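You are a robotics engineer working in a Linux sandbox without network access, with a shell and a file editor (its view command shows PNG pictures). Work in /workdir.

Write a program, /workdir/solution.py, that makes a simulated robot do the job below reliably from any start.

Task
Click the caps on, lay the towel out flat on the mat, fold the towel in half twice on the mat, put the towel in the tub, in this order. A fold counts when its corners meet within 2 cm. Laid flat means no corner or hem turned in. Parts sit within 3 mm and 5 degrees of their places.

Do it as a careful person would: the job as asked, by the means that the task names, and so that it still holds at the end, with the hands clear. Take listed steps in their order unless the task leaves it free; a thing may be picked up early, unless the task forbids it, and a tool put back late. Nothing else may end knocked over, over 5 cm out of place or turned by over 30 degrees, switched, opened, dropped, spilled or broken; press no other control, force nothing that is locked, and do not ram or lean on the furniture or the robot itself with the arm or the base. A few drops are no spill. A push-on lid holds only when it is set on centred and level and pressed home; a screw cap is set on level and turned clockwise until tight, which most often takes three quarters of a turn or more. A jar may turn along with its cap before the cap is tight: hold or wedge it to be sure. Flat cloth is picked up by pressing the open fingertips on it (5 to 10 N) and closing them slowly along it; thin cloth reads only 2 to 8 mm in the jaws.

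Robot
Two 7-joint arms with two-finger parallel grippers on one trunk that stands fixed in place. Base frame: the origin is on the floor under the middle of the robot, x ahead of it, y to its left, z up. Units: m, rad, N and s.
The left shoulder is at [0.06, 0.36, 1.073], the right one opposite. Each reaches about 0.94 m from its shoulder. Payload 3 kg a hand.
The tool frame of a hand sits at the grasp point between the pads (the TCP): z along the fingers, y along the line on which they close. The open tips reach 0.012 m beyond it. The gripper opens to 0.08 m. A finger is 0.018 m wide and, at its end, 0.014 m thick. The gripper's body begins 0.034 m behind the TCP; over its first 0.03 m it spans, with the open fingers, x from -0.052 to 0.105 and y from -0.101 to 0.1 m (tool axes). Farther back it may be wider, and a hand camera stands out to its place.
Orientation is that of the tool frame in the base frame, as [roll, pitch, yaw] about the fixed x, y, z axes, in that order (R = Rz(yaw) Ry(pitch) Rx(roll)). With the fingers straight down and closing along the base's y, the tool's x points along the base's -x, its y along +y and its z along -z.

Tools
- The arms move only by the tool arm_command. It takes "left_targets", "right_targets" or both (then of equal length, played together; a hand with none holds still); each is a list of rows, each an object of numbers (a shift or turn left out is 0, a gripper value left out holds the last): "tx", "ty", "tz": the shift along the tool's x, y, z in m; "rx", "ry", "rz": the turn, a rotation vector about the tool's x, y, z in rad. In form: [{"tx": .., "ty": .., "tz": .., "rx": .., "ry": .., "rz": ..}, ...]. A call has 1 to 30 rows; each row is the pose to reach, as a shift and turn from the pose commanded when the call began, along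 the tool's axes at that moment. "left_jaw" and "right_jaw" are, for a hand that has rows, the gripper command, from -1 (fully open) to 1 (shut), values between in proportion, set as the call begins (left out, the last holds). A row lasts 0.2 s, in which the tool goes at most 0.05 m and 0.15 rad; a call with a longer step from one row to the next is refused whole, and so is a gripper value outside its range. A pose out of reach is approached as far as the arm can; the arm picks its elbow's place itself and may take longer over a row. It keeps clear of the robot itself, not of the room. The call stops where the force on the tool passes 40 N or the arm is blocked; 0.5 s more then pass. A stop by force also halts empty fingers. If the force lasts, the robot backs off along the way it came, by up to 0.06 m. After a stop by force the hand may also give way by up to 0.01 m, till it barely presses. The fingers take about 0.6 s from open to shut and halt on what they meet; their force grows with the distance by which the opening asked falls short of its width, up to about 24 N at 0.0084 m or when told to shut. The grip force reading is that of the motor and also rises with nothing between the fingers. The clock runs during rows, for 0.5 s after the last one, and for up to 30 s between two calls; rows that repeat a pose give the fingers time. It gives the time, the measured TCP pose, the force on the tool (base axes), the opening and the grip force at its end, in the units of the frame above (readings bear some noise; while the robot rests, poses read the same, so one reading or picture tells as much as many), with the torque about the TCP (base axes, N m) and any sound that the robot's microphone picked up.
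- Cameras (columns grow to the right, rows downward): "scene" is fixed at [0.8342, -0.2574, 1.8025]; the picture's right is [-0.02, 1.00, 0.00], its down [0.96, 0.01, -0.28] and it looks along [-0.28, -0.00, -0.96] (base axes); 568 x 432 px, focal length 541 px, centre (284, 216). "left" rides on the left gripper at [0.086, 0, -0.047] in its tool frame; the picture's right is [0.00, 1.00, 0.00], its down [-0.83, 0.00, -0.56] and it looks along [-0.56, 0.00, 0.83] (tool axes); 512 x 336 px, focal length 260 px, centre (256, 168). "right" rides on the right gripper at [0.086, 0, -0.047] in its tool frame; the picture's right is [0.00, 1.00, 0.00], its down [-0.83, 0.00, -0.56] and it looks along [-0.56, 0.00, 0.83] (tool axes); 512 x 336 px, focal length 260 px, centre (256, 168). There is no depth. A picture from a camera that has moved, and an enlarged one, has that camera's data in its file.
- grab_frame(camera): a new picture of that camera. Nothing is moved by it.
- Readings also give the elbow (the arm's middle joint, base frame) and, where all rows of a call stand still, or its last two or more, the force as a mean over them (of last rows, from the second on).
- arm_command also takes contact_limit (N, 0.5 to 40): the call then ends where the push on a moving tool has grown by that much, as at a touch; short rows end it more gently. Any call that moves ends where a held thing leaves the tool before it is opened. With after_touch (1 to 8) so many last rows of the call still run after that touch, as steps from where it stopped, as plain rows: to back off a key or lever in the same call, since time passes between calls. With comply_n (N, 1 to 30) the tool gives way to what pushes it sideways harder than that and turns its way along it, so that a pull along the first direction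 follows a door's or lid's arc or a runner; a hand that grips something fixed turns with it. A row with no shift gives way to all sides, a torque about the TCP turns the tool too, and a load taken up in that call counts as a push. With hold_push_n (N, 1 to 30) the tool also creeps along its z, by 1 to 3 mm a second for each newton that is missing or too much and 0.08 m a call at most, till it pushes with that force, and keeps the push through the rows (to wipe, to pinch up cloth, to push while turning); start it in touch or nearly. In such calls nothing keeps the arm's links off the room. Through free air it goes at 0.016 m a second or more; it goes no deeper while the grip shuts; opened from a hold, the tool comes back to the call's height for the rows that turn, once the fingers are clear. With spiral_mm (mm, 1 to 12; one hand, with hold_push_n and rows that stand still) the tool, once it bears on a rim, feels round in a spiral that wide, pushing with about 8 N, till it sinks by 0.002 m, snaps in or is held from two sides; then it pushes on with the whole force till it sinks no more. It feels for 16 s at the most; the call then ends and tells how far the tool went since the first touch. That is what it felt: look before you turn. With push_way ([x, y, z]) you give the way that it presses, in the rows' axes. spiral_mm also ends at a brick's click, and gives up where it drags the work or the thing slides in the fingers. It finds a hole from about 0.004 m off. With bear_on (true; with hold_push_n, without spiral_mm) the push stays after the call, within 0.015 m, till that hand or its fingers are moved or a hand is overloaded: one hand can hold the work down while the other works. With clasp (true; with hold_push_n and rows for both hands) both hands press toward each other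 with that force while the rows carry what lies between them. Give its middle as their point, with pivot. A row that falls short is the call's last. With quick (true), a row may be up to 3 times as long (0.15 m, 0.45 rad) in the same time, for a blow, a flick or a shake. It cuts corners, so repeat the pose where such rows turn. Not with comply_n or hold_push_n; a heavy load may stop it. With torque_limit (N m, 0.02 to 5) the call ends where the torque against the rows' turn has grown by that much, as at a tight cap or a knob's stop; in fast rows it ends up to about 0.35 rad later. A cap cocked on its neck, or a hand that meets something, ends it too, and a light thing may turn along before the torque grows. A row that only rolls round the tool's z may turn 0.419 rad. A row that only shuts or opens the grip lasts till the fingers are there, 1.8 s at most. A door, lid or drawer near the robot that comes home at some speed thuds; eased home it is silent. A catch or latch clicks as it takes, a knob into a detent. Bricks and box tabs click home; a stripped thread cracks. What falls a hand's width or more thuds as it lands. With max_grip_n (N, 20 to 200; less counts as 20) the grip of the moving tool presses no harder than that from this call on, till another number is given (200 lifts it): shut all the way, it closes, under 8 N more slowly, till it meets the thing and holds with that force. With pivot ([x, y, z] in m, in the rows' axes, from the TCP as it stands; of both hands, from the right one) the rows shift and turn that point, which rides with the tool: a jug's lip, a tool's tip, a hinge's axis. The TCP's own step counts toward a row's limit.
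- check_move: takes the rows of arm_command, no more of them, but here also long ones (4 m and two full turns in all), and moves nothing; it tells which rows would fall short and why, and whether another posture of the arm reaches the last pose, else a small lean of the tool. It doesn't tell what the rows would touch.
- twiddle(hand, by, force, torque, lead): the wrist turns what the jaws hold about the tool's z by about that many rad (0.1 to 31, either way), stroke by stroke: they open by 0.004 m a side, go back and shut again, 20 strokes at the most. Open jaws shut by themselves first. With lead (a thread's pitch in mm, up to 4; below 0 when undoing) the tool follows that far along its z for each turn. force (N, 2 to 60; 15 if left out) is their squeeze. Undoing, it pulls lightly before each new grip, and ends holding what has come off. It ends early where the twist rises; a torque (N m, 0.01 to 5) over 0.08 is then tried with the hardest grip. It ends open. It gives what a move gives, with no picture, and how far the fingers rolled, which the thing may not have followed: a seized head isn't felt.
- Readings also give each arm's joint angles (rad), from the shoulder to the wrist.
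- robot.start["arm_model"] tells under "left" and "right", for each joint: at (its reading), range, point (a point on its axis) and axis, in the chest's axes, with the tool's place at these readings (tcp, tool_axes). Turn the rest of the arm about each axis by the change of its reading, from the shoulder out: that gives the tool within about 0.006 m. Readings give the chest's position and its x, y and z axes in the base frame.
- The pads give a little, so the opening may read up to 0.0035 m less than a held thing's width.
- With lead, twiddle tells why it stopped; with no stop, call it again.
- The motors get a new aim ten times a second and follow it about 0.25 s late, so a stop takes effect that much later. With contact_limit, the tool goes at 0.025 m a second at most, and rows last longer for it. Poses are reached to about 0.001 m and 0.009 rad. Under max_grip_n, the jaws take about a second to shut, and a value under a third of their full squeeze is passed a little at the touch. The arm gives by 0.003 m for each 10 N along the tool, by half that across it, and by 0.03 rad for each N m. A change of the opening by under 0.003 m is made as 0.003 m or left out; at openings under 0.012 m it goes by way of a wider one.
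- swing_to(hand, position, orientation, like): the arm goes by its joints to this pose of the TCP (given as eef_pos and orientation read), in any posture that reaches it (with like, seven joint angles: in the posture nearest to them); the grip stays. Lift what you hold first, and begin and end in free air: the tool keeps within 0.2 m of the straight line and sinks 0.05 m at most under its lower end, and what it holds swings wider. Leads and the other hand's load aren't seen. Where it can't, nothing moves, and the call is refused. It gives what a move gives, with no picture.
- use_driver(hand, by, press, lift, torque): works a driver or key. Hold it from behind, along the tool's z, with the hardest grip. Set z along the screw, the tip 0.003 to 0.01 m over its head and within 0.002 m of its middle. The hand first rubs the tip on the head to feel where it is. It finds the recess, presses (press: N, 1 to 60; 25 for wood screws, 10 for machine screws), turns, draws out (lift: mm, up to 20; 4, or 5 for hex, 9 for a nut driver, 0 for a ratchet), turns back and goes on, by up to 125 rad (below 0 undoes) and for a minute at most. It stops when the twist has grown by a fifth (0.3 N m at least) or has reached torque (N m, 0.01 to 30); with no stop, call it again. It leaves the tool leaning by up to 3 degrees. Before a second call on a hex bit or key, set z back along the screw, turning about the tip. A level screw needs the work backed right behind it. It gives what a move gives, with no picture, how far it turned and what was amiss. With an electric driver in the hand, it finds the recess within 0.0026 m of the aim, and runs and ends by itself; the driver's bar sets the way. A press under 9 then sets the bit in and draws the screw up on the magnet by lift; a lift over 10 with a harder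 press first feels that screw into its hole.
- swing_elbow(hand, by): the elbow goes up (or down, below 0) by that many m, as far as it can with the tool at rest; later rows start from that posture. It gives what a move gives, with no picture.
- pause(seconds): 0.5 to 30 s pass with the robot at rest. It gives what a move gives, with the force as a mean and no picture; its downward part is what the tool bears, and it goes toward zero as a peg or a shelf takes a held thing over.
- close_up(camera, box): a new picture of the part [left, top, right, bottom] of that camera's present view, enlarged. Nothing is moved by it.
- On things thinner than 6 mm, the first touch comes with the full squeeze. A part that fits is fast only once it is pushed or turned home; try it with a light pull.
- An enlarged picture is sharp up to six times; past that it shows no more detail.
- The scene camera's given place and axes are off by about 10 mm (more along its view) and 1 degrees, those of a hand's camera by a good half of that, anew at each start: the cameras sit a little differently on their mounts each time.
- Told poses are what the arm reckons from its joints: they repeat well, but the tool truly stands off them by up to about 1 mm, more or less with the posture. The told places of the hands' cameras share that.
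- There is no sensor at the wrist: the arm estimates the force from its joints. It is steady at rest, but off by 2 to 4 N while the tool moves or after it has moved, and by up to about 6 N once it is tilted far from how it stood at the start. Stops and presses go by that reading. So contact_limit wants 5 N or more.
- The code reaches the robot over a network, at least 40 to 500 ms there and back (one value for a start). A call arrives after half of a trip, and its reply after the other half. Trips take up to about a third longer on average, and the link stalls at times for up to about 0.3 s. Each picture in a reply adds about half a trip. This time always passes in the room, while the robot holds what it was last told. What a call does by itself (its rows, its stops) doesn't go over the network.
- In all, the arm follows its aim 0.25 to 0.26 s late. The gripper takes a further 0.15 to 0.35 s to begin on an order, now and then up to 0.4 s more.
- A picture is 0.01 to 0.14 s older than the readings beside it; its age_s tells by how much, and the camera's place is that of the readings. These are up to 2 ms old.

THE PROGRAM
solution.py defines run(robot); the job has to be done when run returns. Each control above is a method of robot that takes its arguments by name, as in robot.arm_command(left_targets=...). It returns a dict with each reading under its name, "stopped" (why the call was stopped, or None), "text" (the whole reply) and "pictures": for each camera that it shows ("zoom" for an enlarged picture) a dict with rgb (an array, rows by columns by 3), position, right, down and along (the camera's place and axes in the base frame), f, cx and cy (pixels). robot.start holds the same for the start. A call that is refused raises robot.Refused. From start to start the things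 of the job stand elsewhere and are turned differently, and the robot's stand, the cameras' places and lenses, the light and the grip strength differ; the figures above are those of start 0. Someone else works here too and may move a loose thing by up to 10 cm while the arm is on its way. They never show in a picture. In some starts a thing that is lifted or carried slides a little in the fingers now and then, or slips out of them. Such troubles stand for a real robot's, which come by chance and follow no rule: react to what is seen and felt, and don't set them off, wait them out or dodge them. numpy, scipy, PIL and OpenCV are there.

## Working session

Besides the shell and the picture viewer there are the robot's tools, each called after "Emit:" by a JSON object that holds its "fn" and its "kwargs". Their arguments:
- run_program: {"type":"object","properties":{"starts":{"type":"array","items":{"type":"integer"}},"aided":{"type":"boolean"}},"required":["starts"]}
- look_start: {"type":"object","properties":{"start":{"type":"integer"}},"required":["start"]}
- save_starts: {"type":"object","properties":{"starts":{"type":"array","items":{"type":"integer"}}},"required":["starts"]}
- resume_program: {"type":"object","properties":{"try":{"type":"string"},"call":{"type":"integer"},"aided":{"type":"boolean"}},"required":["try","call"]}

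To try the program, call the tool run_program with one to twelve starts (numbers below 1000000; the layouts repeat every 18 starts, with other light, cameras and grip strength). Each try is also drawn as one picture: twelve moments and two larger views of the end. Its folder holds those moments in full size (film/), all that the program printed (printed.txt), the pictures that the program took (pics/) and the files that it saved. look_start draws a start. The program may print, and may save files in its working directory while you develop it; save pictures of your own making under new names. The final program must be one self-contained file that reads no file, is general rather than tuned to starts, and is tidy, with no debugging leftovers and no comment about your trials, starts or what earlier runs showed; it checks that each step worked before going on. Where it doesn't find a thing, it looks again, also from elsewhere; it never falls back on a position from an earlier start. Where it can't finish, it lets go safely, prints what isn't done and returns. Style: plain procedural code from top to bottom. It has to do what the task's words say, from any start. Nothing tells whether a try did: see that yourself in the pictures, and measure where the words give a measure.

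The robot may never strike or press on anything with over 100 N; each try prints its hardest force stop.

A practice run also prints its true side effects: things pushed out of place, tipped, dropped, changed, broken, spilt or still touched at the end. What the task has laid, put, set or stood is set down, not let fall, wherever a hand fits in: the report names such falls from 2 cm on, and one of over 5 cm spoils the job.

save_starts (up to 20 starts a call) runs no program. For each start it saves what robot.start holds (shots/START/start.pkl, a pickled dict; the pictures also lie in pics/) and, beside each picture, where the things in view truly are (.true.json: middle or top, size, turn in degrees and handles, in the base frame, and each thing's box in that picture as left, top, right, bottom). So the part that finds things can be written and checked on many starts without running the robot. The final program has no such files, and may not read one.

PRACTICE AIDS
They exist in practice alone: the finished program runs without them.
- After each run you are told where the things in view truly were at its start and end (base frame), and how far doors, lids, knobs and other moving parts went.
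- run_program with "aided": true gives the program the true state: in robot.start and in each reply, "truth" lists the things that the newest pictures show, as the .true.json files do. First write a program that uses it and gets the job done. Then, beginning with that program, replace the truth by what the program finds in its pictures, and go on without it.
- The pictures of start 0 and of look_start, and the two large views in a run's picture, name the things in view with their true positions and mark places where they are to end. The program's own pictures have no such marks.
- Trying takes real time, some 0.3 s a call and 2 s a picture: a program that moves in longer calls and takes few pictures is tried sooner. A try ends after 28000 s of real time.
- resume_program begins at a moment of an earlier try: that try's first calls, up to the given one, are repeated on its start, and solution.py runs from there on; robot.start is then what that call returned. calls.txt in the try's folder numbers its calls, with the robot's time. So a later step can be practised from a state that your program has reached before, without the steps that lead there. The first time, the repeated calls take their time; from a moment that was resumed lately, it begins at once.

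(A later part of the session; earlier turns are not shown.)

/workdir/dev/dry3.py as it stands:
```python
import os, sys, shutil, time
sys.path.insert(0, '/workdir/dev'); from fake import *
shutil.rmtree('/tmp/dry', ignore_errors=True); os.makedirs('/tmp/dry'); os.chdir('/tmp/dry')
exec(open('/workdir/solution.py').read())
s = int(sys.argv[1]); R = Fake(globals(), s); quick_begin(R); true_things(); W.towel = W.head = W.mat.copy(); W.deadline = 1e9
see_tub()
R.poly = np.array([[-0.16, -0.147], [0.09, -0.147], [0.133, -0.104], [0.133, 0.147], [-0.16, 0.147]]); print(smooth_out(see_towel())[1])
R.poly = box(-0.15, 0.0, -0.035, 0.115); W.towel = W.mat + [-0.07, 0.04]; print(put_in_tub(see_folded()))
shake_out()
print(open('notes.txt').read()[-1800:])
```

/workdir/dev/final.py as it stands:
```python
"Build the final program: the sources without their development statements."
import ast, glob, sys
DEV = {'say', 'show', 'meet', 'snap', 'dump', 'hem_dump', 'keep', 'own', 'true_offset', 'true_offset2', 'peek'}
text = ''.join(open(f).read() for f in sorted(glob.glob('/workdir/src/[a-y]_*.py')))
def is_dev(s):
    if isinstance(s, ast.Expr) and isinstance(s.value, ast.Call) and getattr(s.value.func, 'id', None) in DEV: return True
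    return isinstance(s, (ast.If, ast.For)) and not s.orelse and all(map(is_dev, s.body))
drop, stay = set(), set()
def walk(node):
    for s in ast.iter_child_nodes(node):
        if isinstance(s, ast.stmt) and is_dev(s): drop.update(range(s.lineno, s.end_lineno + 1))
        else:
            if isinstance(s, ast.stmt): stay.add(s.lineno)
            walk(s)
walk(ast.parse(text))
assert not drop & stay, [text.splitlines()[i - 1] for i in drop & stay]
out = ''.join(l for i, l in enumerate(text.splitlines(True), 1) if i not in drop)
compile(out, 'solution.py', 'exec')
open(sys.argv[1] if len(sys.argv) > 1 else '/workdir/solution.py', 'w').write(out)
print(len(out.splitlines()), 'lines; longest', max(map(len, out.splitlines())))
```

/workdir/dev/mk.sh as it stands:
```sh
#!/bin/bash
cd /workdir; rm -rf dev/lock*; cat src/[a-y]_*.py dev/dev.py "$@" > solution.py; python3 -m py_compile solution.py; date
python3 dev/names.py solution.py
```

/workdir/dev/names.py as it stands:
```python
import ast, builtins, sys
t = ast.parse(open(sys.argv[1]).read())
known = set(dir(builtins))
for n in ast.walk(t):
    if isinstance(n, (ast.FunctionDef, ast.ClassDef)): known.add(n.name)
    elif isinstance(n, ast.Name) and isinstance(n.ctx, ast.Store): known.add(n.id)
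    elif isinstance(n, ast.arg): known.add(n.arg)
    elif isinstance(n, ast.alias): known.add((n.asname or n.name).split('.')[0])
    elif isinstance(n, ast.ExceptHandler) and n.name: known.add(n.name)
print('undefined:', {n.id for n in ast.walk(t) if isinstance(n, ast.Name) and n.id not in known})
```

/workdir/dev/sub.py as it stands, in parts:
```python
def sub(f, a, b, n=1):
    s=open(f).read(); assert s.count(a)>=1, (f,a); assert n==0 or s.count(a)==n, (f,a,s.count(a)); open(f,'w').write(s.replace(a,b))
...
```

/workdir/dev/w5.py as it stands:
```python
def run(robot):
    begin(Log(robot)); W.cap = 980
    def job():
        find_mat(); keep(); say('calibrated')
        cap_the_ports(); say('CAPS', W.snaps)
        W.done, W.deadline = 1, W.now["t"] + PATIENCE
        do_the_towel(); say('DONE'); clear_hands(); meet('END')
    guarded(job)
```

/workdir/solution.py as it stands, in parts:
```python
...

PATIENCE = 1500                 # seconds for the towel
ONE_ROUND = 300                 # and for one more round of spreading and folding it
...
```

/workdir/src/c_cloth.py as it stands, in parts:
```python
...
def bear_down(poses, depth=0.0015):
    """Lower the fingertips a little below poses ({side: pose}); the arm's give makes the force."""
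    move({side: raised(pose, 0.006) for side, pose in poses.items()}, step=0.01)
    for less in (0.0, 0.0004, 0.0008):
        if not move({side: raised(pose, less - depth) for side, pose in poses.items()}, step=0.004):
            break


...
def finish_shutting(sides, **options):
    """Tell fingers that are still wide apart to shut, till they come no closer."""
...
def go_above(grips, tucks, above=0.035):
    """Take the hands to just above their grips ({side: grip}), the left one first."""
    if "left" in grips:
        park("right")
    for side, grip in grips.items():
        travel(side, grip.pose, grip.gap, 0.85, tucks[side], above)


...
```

View /workdir/pics/m.png

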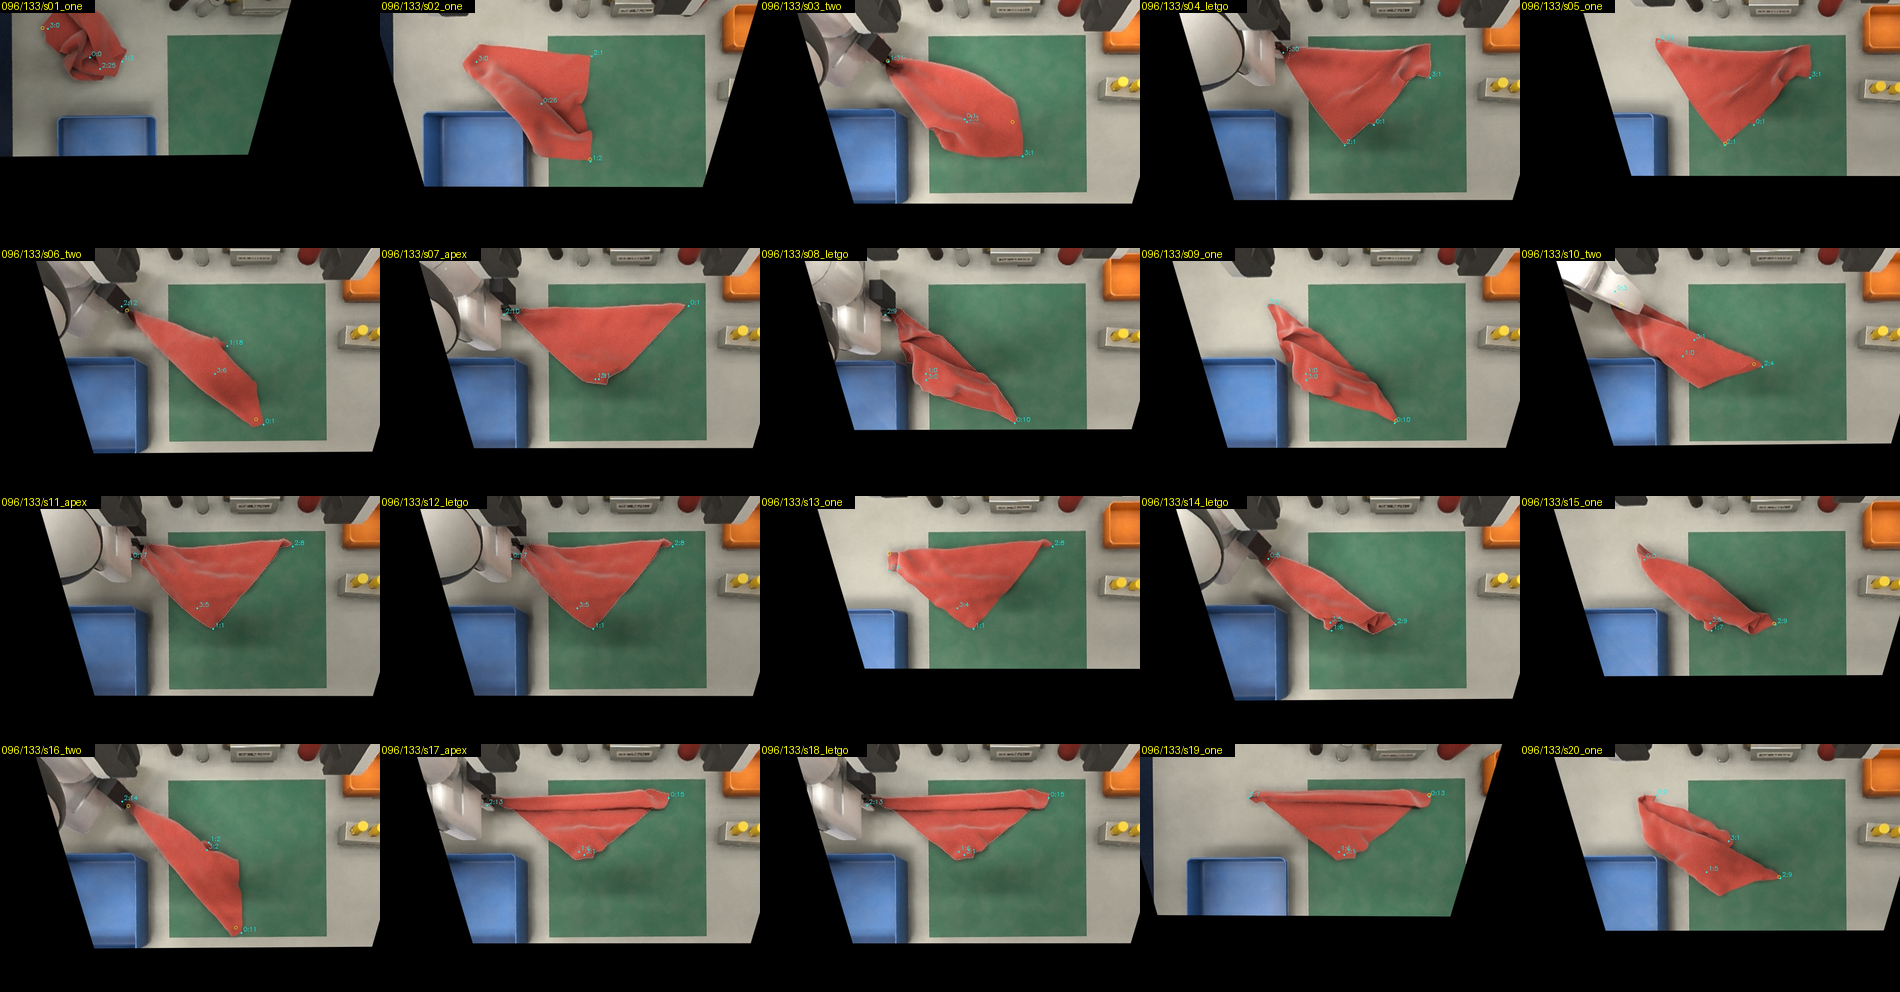

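```bash
cd /workdir; sed -n '/^def touch_down/,/^def pinch_ridges/p;/^def let_go/,/^def plan_hands/p;/^def go_above/,/^def laying/p' src/c_cloth.py; python3 - <<'EOF'
import json
for s,a,b in ((133,198,213),(128,148,162),(128,223,232),(130,353,362)):
    print(s)
    for l in open(f'runs/096_start{s}/log.jsonl'):
        d=json.loads(l)
        if a<=d.get('n',d.get('i',0))<=b: print(str(d)[:60] if 0 else {k:(v if not isinstance(v,list) else [round(x,3) for x in v][:3]) for k,v in d.items() if k in('n','i','name','control','t','right_finger_gap','left_finger_gap','right_eef_pos','stopped')})
print(list(d.keys()))
EOF
grep -h -A1 "did bared" runs/09[0-6]_*/notes.txt | grep -c "held thing";  grep -h "did bared" runs/09[0-6]_*/notes.txt | wc -l; grep -h "NO STROKE" runs/09[0-6]_*/notes.txt | wc -l
```

```text
def touch_down(poses, force):
    """Lower the fingertips until they bear on what lies at poses ({side: pose}), and press with about that force."""
    for side, pose in poses.items():
        for limit in (5, 8):
            move({side: raised(pose, -0.008)}, step=0.003, contact_limit=limit)
            if pose_of(side)[2] < pose[2] + 0.0025:
                break
    move({side: raised(pose_of(side), -0.0003 * force) for side in poses})


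def bear_down(poses, depth=0.0015):
    """Lower the fingertips a little below poses ({side: pose}); the arm's give makes the force."""
    move({side: raised(pose, 0.006) for side, pose in poses.items()}, step=0.01)
    for less in (0.0, 0.0004, 0.0008):
        if not move({side: raised(pose, less - depth) for side, pose in poses.items()}, step=0.004):
            break


def slide_to(aims, depth):
    """Draw fingertips that bear on the cloth to aims ({side: pose}); after a stop by force they bear down again."""
    ways = {side: np.r_[aim[:2], pose_of(side)[2], aim[3:]] for side, aim in aims.items()}
    for less in (0.0, 0.0003, 0.0006, 0.0009):
        if not move(ways, step=0.004):
            break
        lows = {side: raised(aim, less - depth) for side, aim in aims.items()}
        ways = {side: [np.r_[pose_of(side)[:2], low[2:]], low] for side, low in lows.items()}


def set_jaws(sides, gap, rows=2, **options):
    """Bring the fingers to an opening; a stop by force halts them, so they are told again."""
    for _ in range(3):
        if not stand(sides, rows, gap, **options)["stopped"]:
            break


def finish_shutting(sides, **options):
    """Tell fingers that are still wide apart to shut, till they come no closer."""
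    for _ in range(3):
        wide = {side: opening(side) for side in sides if opening(side) > 0.0075}
        if wide:
            set_jaws(wide, 0.0, **options)
        sides = [side for side, before in wide.items() if opening(side) < before - 0.001]


def pinch_ridges(grips, depth=0.0025, doubled=None):
def let_go(*sides):
    set_jaws(sides, 0.04)
    move({side: raised(pose_of(side), 0.04) for side in sides}, step=0.03)


def plan_hands(options, styles, ways_of):
def go_above(grips, tucks, above=0.035):
    """Take the hands to just above their grips ({side: grip}), the left one first."""
    if "left" in grips:
        park("right")
    for side, grip in grips.items():
        travel(side, grip.pose, grip.gap, 0.85, tucks[side], above)


def presses_at(side, xy, shift, rise=0.0):
    """Ways to press on the cloth with the fingers shut and to shift it."""
    turns = (0.0, 0.4, -0.4, 0.8, -0.8, 1.2, -1.2, 1.57)
    poses = low_poses(side, xy, left_of(shift), turns, 0.0, [(0.0, 0.0), shift], rise)
    return [SimpleNamespace(pose=pose, gap=0.0, shift=pose_at(shift, 0.0)) for pose in poses]


def spreads_at(side, xy, shift, out):
    """Ways to spread a corner between the fingertips, shift it, and spread it again further out."""
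    poses = low_poses(side, xy, left_of(out), (0.0, 0.2, -0.2, 0.4, -0.4), 0.04, [(0.0, 0.0), shift, shift + out])
    return [SimpleNamespace(pose=pose, gap=0.016, shift=pose_at(shift, 0.0), out=pose_at(out, 0.0)) for pose in poses]


def stroke(options, depth):
    """Press or spread the cloth with hands ({side: ways to do it}) and shift it; tells whether they could."""
    plan = plan_hands(options, [None],
                      lambda grips, _: {side: [grip.pose, grip.pose + grip.shift] for side, grip in grips.items()})
    if plan is None:
        say('NO STROKE', [len(o) for o in options.values()])
        return False
    grips, tucks, _ = plan
    spreading = {side: grip for side, grip in grips.items() if grip.gap}
    go_above(grips, tucks)
    bear_down({side: grip.pose for side, grip in grips.items()}, depth)
    if spreading:
        set_jaws(spreading, 0.04, max_grip_n=20)
    slide_to({side: grip.pose + grip.shift for side, grip in grips.items()}, depth)
    say('stroke', *['%s y%.1f l%.1f g%d s%d F%s' % (side[0], g.pose[3], np.linalg.norm(g.pose[4:]), 1000 * g.gap, 1000 * np.linalg.norm(g.shift), np.round(W.now[side + '_contact_force'])) for side, g in grips.items()])
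    if spreading:
        tips = {side: grip.pose + grip.shift + grip.out for side, grip in spreading.items()}
        move({side: raised(pose_of(side), 0.025) for side in spreading})
        move({side: raised(pose, 0.025) for side, pose in tips.items()}, gaps=dict.fromkeys(tips, 0.014), rest=2)
        bear_down(tips, depth)
        set_jaws(tips, 0.036)
    move({side: raised(pose_of(side), 0.05) for side in grips})
    return True


def slide(xy, shift):
    """Press on the cloth with the hand on that side, or else with the other, and shift it; tells whether one could."""
    for side in SIDES if xy[1] > W.mat[1] else SIDES[::-1]:
        park(OTHER[side])
        if stroke({side: presses_at(side, xy, shift)}, 0.0015):
            return True
    return False


def put_down(sides):
    """Lower what hands hold onto the mat and let go of it."""
    places = {side: W.mat + [-0.05, 0.03 - 0.11 * INWARD[side]] for side in sides}
    high = {side: raised(pose_of(side), max(0.86 - pose_of(side)[2], 0.0)) for side in sides}
    move({side: [pose, *(within_reach(side, pose_at(places[side], z, pose[3])) for z in (pose[2], 0.79))]
          for side, pose in high.items()})
    move({side: raised(pose_of(side), -0.032) for side in sides}, step=0.005, contact_limit=6)
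    let_go(*sides)


def carry(ways, **options):
    """Move hands that hold the towel; if that fails, put down what they still hold. Tells whether it worked."""
    start = {side: pose_of(side) for side in ways}
    for _ in range(3):          # fingertips that still bear on the bench may stop the call at once
        stopped = move(ways, **options)
        if not stopped or any(np.linalg.norm(pose_of(side)[:3] - start[side][:3]) > 0.012 for side in ways):
            break
    if not stopped and all(map(holds_cloth, ways)):
        return True
    say('CARRY FAILED', W.now['stopped'])
    put_down(list(ways))
    W.towel = W.mat
    return False


def laying(first, last, length):
133
{'n': 198}
{'n': 199}
{'n': 200}
{'n': 201}
{'n': 202}
{'n': 203}
{'n': 204}
{'n': 205}
{'n': 206}
{'n': 207}
{'n': 208}
{'n': 209}
{'n': 210}
{'n': 211}
{'n': 212}
{'n': 213}
128
{'n': 148}
{'n': 149}
{'n': 150}
{'n': 151}
{'n': 152}
{'n': 153}
{'n': 154}
{'n': 155}
{'n': 156}
{'n': 157}
{'n': 158}
{'n': 159}
{'n': 160}
{'n': 161}
{'n': 162}
128
{'n': 223}
{'n': 224}
{'n': 225}
{'n': 226}
{'n': 227}
{'n': 228}
{'n': 229}
{'n': 230}
{'n': 231}
{'n': 232}
130
{'n': 353}
{'n': 354}
{'n': 355}
{'n': 356}
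{'n': 357}
{'n': 358}
{'n': 359}
{'n': 360}
{'n': 361}
{'n': 362}
['n', 'call', 'kw', 'r']
0
18
5
```

```bash
cd /workdir; python3 - <<'EOF'
import json,re,glob
for s,a,b in ((133,198,213),(128,148,162),(128,223,232),(130,353,362)):
    print(s)
    for l in open(f'runs/096_start{s}/log.jsonl'):
        d=json.loads(l)
        if a<=d['n']<=b:
            r=d['r']; print(d['n'],d['call'],{k:v for k,v in d['kw'].items() if 'targets' not in k and k not in('like','position','orientation')},r.get('t'),r.get('right_finger_gap'),r.get('right_finger_force'),r.get('right_eef_pos'),r.get('stopped'))
EOF
grep -h -A4 "did bared" runs/09[0-6]_*/notes.txt | grep -v POSTURE | cut -c1-90
```

```text
133
198 arm_command {'right_jaw': 0.0} 410.7 0.0396 0.1 [0.75, -0.3259, 0.762] None
199 arm_command {} 411.7 0.0396 0.0 [0.7499, -0.3258, 0.8014] None
200 arm_command {} 413.0 0.0396 0.1 [0.7499, -0.3253, 0.9009] None
201 swing_to {'hand': 'right'} 416.2 0.0396 0.1 [0.6103, -0.1733, 1.052] None
202 arm_command {'right_jaw': -1.0} 417.5 0.0797 0.0 [0.6102, -0.1734, 1.0521] None
203 grab_frame {'camera': 'right'} None None None None None
204 swing_to {'hand': 'right'} 420.0 0.0797 0.0 [0.6119, -0.1419, 0.8506] None
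205 arm_command {'right_jaw': 1.0} 421.0 0.061 0.1 [0.6123, -0.1433, 0.7889] None
206 arm_command {} 422.2 0.0309 0.0 [0.6117, -0.1421, 0.761] None
207 arm_command {} 423.2 0.0111 12.0 [0.6137, -0.1431, 0.7584] None
208 arm_command {} 427.0 0.0041 20.3 [0.6642, -0.107, 0.7573] None
209 arm_command {} 428.0 0.0041 20.5 [0.6641, -0.1058, 0.8037] None
210 arm_command {} 429.3 0.0041 20.1 [0.634, -0.1416, 0.8981] None
211 swing_to {'hand': 'right'} 430.9 0.0 29.4 [0.6559, -0.1631, 0.9996] stopped (right hand): the held thing left the tool; the commanded pose is now the measured one
212 arm_command {'right_jaw': -1.0} 431.9 0.0799 0.1 [0.6526, -0.1732, 1.0499] None
213 grab_frame {'camera': 'right'} None None None None None
128
148 arm_command {'right_jaw': 0.0} 278.2 0.0399 0.1 [0.6492, -0.2888, 0.7623] None
149 arm_command {} 279.5 0.0399 0.1 [0.6483, -0.2884, 0.8016] None
150 arm_command {} 280.9 0.0399 0.2 [0.6488, -0.2892, 0.8998] None
151 swing_to {'hand': 'right'} 286.9 0.0399 0.1 [0.5104, -0.1244, 1.0522] None
152 arm_command {'right_jaw': -1.0} 288.4 0.08 0.1 [0.5103, -0.1246, 1.0518] None
153 grab_frame {'camera': 'right'} None None None None None
154 swing_to {'hand': 'right'} 291.4 0.08 0.0 [0.5519, -0.0854, 0.8498] None
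155 arm_command {'right_jaw': 1.0} 292.6 0.0679 0.1 [0.5524, -0.086, 0.7898] None
156 arm_command {} 294.2 0.0359 0.1 [0.5517, -0.086, 0.7606] None
157 arm_command {} 295.4 0.0123 1.0 [0.5519, -0.0849, 0.7558] None
158 arm_command {} 299.6 0.0025 22.1 [0.6143, -0.0682, 0.7563] None
159 arm_command {} 300.8 0.0025 21.5 [0.6141, -0.0681, 0.8037] None
160 arm_command {} 302.3 0.0025 22.4 [0.6141, -0.0679, 0.9008] None
161 swing_to {'hand': 'right'} 304.2 0.0022 19.7 [0.6141, -0.1174, 1.0303] stopped (left hand): the held thing left the tool; the commanded pose is now the measured one
162 arm_command {'right_jaw': -1.0} 305.8 0.08 0.1 [0.6083, -0.1239, 1.0503] None
128
223 grab_frame {'camera': 'right'} None None None None None
224 swing_to {'hand': 'right'} 448.4 0.08 0.0 [0.5722, -0.096, 0.8504] None
225 arm_command {'right_jaw': 1.0} 450.2 0.0564 0.1 [0.5734, -0.0957, 0.7888] None
226 arm_command {} 451.6 0.0283 0.2 [0.5721, -0.0956, 0.7605] None
227 arm_command {} 453.1 0.0038 26.1 [0.575, -0.0937, 0.7602] None
228 arm_command {} 457.1 0.0023 20.9 [0.6324, -0.0782, 0.7573] None
229 arm_command {} 458.4 0.0023 19.8 [0.6324, -0.0778, 0.8052] None
230 arm_command {} 459.9 0.0025 21.3 [0.6318, -0.0752, 0.8994] None
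231 swing_to {'hand': 'right'} 461.5 0.0 33.4 [0.6146, -0.1048, 0.9782] stopped (right hand): the held thing left the tool; the commanded pose is now the measured one
232 arm_command {'right_jaw': -1.0} 462.8 0.0796 0.1 [0.586, -0.1214, 1.0506] None
130
353 grab_frame {'camera': 'right'} None None None None None
354 swing_to {'hand': 'right'} 705.5 0.08 0.1 [0.537, -0.3746, 0.8492] None
355 arm_command {'right_jaw': 1.0} 707.0 0.0445 0.1 [0.5373, -0.3754, 0.79] None
356 arm_command {} 708.5 0.0 0.0 [0.5371, -0.3751, 0.7607] None
357 arm_command {} 709.9 0.0 0.0 [0.5366, -0.3746, 0.7554] None
358 arm_command {} 714.2 0.0 0.0 [0.6002, -0.3645, 0.7576] None
359 arm_command {} 715.7 0.0 0.0 [0.6008, -0.3643, 0.8051] None
360 arm_command {} 717.2 0.0 0.0 [0.6007, -0.3644, 0.8999] None
361 swing_to {'hand': 'right'} 719.3 0.0 0.1 [0.5441, -0.376, 1.0518] None
362 arm_command {'right_jaw': -1.0} 720.9 0.08 0.0 [0.5448, -0.3746, 1.0519] None
[47 89s] did bared
[51 94s] tail 0.3948 0.4088 0.4464 1
[51 94s] pair (1,10) ((1.28,1.841),0,<x=(0.165,-0.155) y=0.033 lean=0 turned=T back=1 leng
[59 108s] pinch R [-10.   5.] 0 lean0.0 r z2.6 F5.8 gap2.7 
[64 116s] hang 0.253
--
[134 290s] did bared
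[138 297s] tail 0.3381 7.298e-13 0.3356 0
[140 300s] did None
[151 316s] SEEN 0.357 [396. 112.  29. 440.] [38. 54. 60.  0.] bow 59.8 off 282
[159 335s] pinch X [-5.  7.] 0 lean0.0 r z1.6 F0.3 gap2.7 
--
[211 457s] did bared
[215 462s] tail 0.3952 5.623e-11 0.4571 1
[215 462s] pair (1,9) ((-1.57,1.41),0,<x=(0.165,-0.155) y=0 lean=0 turned=T back=1 length=
[223 478s] pinch R [-1. -4.] 0 lean0.0 r z2.7 F9.3 gap3.2 
[228 488s] hang 0.266
--
[274 530s] did bared
[278 534s] tail 0.4051 1.867e-06 0.3988 1
[278 534s] pair (1,10) ((-1.575,1.867),0,<x=(0.165,-0.155) y=0.02993 lean=0 turned=T back=
[286 552s] pinch R [-3.  5.] 0 lean0.0 r z3.7 F7.6 gap2.5 
[289 558s] hang 0.272
--
[277 507s] did bared
[281 511s] tail 0.4059 4.606e-11 0.3628 2
[281 511s] pair (1,10) ((-1.571,2.017),0,<x=(0.165,-0.155) y=0 lean=0 turned=T back=1 leng
[289 524s] pinch R [-3.  3.] 0 lean0.0 r z3.2 F7.2 gap2.4 
[293 531s] hang 0.271
--
[257 521s] did bared
[261 526s] tail 0.3921 2.03e-12 0.3719 1
[261 526s] pair (1,10) ((-1.566,0.04354),0,<x=(0.165,-0.155) y=0.01353 lean=0 turned=T bac
[269 543s] pinch X [-1.  1.] 0 lean0.0 r z1.4 F2.2 gap2.2 
[273 552s] hang 0.276
--
[309 658s] did bared
[313 663s] tail 0.3969 2.555e-07 0.4184 1
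[313 663s] pair (1,10) ((-1.569,0.2022),0,<x=(0.165,-0.155) y=0 lean=0 turned=T back=1 len
[321 680s] pinch X [-1.  2.] 0 lean0.0 r z1.4 F0.2 gap2.2 
[325 689s] hang 0.276
--
[268 559s] did bared
[272 567s] tail 0.3886 0.0001743 0.4099 1
[272 567s] pair (1,10) ((-1.57,0.05841),0,<x=(0.165,-0.155) y=0 lean=0 turned=T back=1 len
[280 585s] pinch X [1. 2.] 0 lean0.0 r z1.0 F0.6 gap2.5 
[285 596s] hang 0.270
--
[69 144s] did bared
[73 149s] tail 0.3566 0.0001411 0.5187 1
[73 149s] pair (1,10) ((-1.573,0.05162),0,<x=(0.165,-0.155) y=0 lean=0 turned=T back=1 len
[81 164s] pinch X [-2.  1.] 0 lean0.0 r z1.8 F-0.4 gap2.5 
[84 170s] hang 0.275
--
[50 91s] did bared
[54 96s] tail 0.3819 0.000354 0.3603 1
[54 96s] pair (1,10) ((1.28,-0.001002),0,<x=(0.165,-0.155) y=0.033 lean=0 turned=T back=1 
[62 110s] pinch X [ 2. -1.] 0 lean0.0 r z1.0 F2.6 gap2.9 
[67 119s] hang 0.254
--
[47 92s] did bared
[49 93s] ODD ght hand): the held thing left the tool; the commanded pose is n 
[51 96s] tail 0.336 0.1057 0.401 0
[53 99s] did None
--
[47 91s] did bared
[48 91s] ODD  ['right hand out of reach, approached as far as the arm can: row 1 (row 1: t
[51 96s] tail 0.386 0.3358 0.3929 1
[51 96s] pair (1,10) ((1.285,0.002436),0,<x=(0.165,-0.155) y=0.033 lean=0 turned=T back=1 
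[59 109s] pinch X [ 3. -2.] 0 lean0.0 r z3.8 F2.7 gap2.1 
--
[159 301s] did bared
[161 302s] ODD ft hand): the held thing left the tool; the commanded pose is no 
[163 306s] SEEN 0.192 [178. 143. 106. 106.] [ 0.  0.  0. 26.] bow 17.3 off 146
[172 326s] pinch X [ 5. -4.] 0 lean0.0 l z3.9 F1.0 gap2.9 
--
[229 458s] did bared
[231 460s] ODD ght hand): the held thing left the tool; the commanded pose is n 
[233 463s] tail 0.3315 0.2567 0.4212 0
[235 466s] did None
--
[169 364s] did bared
[173 370s] tail 0.3444 0.5584 0.3333 2
[173 370s] pair (1,20) ((-1.571,0.3948),0,<x=(0.165,-0.155) y=0 lean=0 turned=T back=1 len
[181 390s] pinch X [-3. -0.] 0 lean0.0 r z3.2 F1.6 gap2.7 
[186 401s] hang 0.274
--
[359 716s] did bared
[363 721s] tail 0.3899 2.272e-05 0.313 2
[363 721s] pair (1,9) ((-1.564,0.5075),0,<x=(0.165,-0.155) y=0 lean=0 turned=T back=1 leng
[371 738s] pinch X [1. 3.] 0 lean0.0 r z1.3 F1.7 gap2.3 
[376 748s] hang 0.269
--
[209 428s] did bared
[211 429s] ODD ght hand): the held thing left the tool; the commanded pose is n 
[213 432s] tail 0.3736 1.921e-08 0.3093 0
[215 435s] did None
--
[443 866s] did bared
[447 870s] tail 0.1893 7.459e-07 0.2638 0
[449 873s] did None
[457 883s] SEEN 0.299 [145. 229. 178. 106.] [ 3.  0. 23. 25.] bow 55.3 off 273
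[465 902s] pinch R [ 7. -6.] 0 lean0.2 l z4.0 F8.8 gap2.7 
```

```bash
cd /workdir; cat > /tmp/e4.py <<'EOF'
exec(open('dev/sub.py').read())
sub(C, '''    go_above(grips, tucks)
    bear_down({side: grip.pose for side, grip in grips.items()}, depth)
    if spreading:''', '''    go_above(grips, tucks)
    finish_shutting([side for side in grips if side not in spreading], max_grip_n=200)
    bear_down({side: grip.pose for side, grip in grips.items()}, depth)
    if spreading:''')
sub(D, 'PATIENCE = 1500', 'PATIENCE = 1200')
EOF
python3 /tmp/e4.py; sed -n '/^def pinch_ridges/,/^def let_go/p' src/c_cloth.py; export OMP_NUM_THREADS=1; bash dev/mk.sh dev/zm.py dev/w5.py; (timeout 25 python3 dev/dry3.py 5 2>&1 | tail -8); python3 dev/final.py && python3 dev/names.py solution.py; awk 'length>120' solution.py; grep -n "say(\|snap(\|meet(\|show(\|dump(\|own(\|keep()\|true_offset\|truth" solution.py; python3 -m pyflakes solution.py 2>&1 | head
```

```text
def pinch_ridges(grips, depth=0.0025, doubled=None):
    """With the hands above their grips ({side: grip}), pinch up the flat cloth; tells whether all of them hold it.

    The hand named by `doubled` has to get two layers.
    """
    move({side: raised(grip.pose, 0.02) for side, grip in grips.items()}, gaps=dict.fromkeys(grips, RIDGE), rest=2)
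    for deeper in (0.0, 0.001, 0.002):
        bear_down({side: grip.pose for side, grip in grips.items()}, depth + deeper)
        set_jaws(grips, 0.0, max_grip_n=20)
        finish_shutting(grips)
        for side in grips: show('ridge %.1f' % (1000 * (depth + deeper)), side)
        grips = {side: grip for side, grip in grips.items()
                 if not holds_cloth(side) or (side == doubled and opening(side) < 0.0028)}
        if not grips:
            return True
        set_jaws(grips, RIDGE, 3)
    move({side: raised(grip.pose, 0.04) for side, grip in grips.items()})
    return False


def pinch(side, grip, tuck=0.0):
    """Press the open fingertips down at a corner or a hem and close them; tells whether they hold cloth."""
    corner = grip.corner
    travel(side, grip.pose, grip.gap, 0.86, tuck, 0.05)
    if np.linalg.norm(pose_of(side)[:3] - raised(grip.pose, 0.05)[:3]) > 0.02:      # the other arm is in the way
        say('NOT THERE')
        return False
    if corner is None:
        return pinch_ridges({side: grip})
    for deeper in (0.0, 0.004, 0.008):
        outline, _ = towel_in([towel_view(side)], corner.xy)
        if outline is None or np.linalg.norm(outline - corner.xy, axis=1).min() > 0.03:
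            return False
        shifts = [seen.xy - corner.xy for seen in corners_of(outline) if seen.inward @ corner.inward > 0.7]
        shift = min([shift for shift in shifts if np.linalg.norm(shift) < 0.025] or [np.zeros(2)], key=np.linalg.norm)
        aims = grip.pose + np.outer([1.0, 0.6, 0.3, 0.0], [*(shift + deeper * corner.inward), 0, 0, 0, 0])
        aim = aims[np.argmax(room(side, aims, grip.gap, tuck=tuck) > -0.002)]
        move({side: raised(aim, 0.012)}, gaps={side: grip.gap + 2.5 * deeper})
        if grip.across and deeper < 0.008:
            touch_down({side: aim}, 0)
            set_jaws([side], 0.0, 3, max_grip_n=20)
        else:
            touch_down({side: aim}, 6)
            stand([side], 3, 0.0, hold_push_n=7, push_way=(-measured(side)[1][2]).tolist(), max_grip_n=20)
        show('pinch %s %s %d lean%.1f' % ('X' if grip.across else 'R', (shift * 1000).round(), deeper * 1000, np.linalg.norm(aim[4:])), side)
        if opening(side) > 0.004:
            stand([side], 3, 0.0)
            finish_shutting([side])
        if holds_cloth(side):
            grip.pose, W.twist[side] = aim, heading(corner.inward) - aim[3]
            W.at_tip[side] = np.linalg.norm(aim[:2] - corner.xy - shift) < 0.035
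            move({side: raised(aim, 0.006)})
            return True
        move({side: raised(grip.pose, 0.05)}, gaps={side: grip.gap})
    return False


def let_go(*sides):
undefined: set()
[111 161s] NO ROOM -0.01622
[125 181s] scooped l z5.5 F0.0 gap3.5 
[125 181s] scooped r z5.5 F0.0 gap3.5 
[125 181s] scooped unseen
[126 185s] hung unseen
[127 188s] laid unseen
[148 218s] pinch R [0. 1.] 0 lean0.0 l z2.0 F0.0 gap3.5 

1933 lines; longest 120
undefined: set()
714:def set_cap_down(taken, caps):
724:def press_down(**options):
737:            press_down(spiral_mm=4)
739:            press_down()
752:            press_down()
762:            set_cap_down(taken, caps)
778:                set_cap_down(taken, caps)
1046:def touch_down(poses, force):
1056:def bear_down(poses, depth=0.0015):
1097:        bear_down({side: grip.pose for side, grip in grips.items()}, depth + deeper)
1127:            touch_down({side: aim}, 0)
1130:            touch_down({side: aim}, 6)
1198:    bear_down({side: grip.pose for side, grip in grips.items()}, depth)
1206:        bear_down(tips, depth)
1221:def put_down(sides):
1240:    put_down(list(ways))
1773:        bear_down({"left": press}, 0.0005)
1828:    bear_down(first, 0.0)
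1914:            put_down(full)
python3.13: No module named pyflakes
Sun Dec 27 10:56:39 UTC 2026
```

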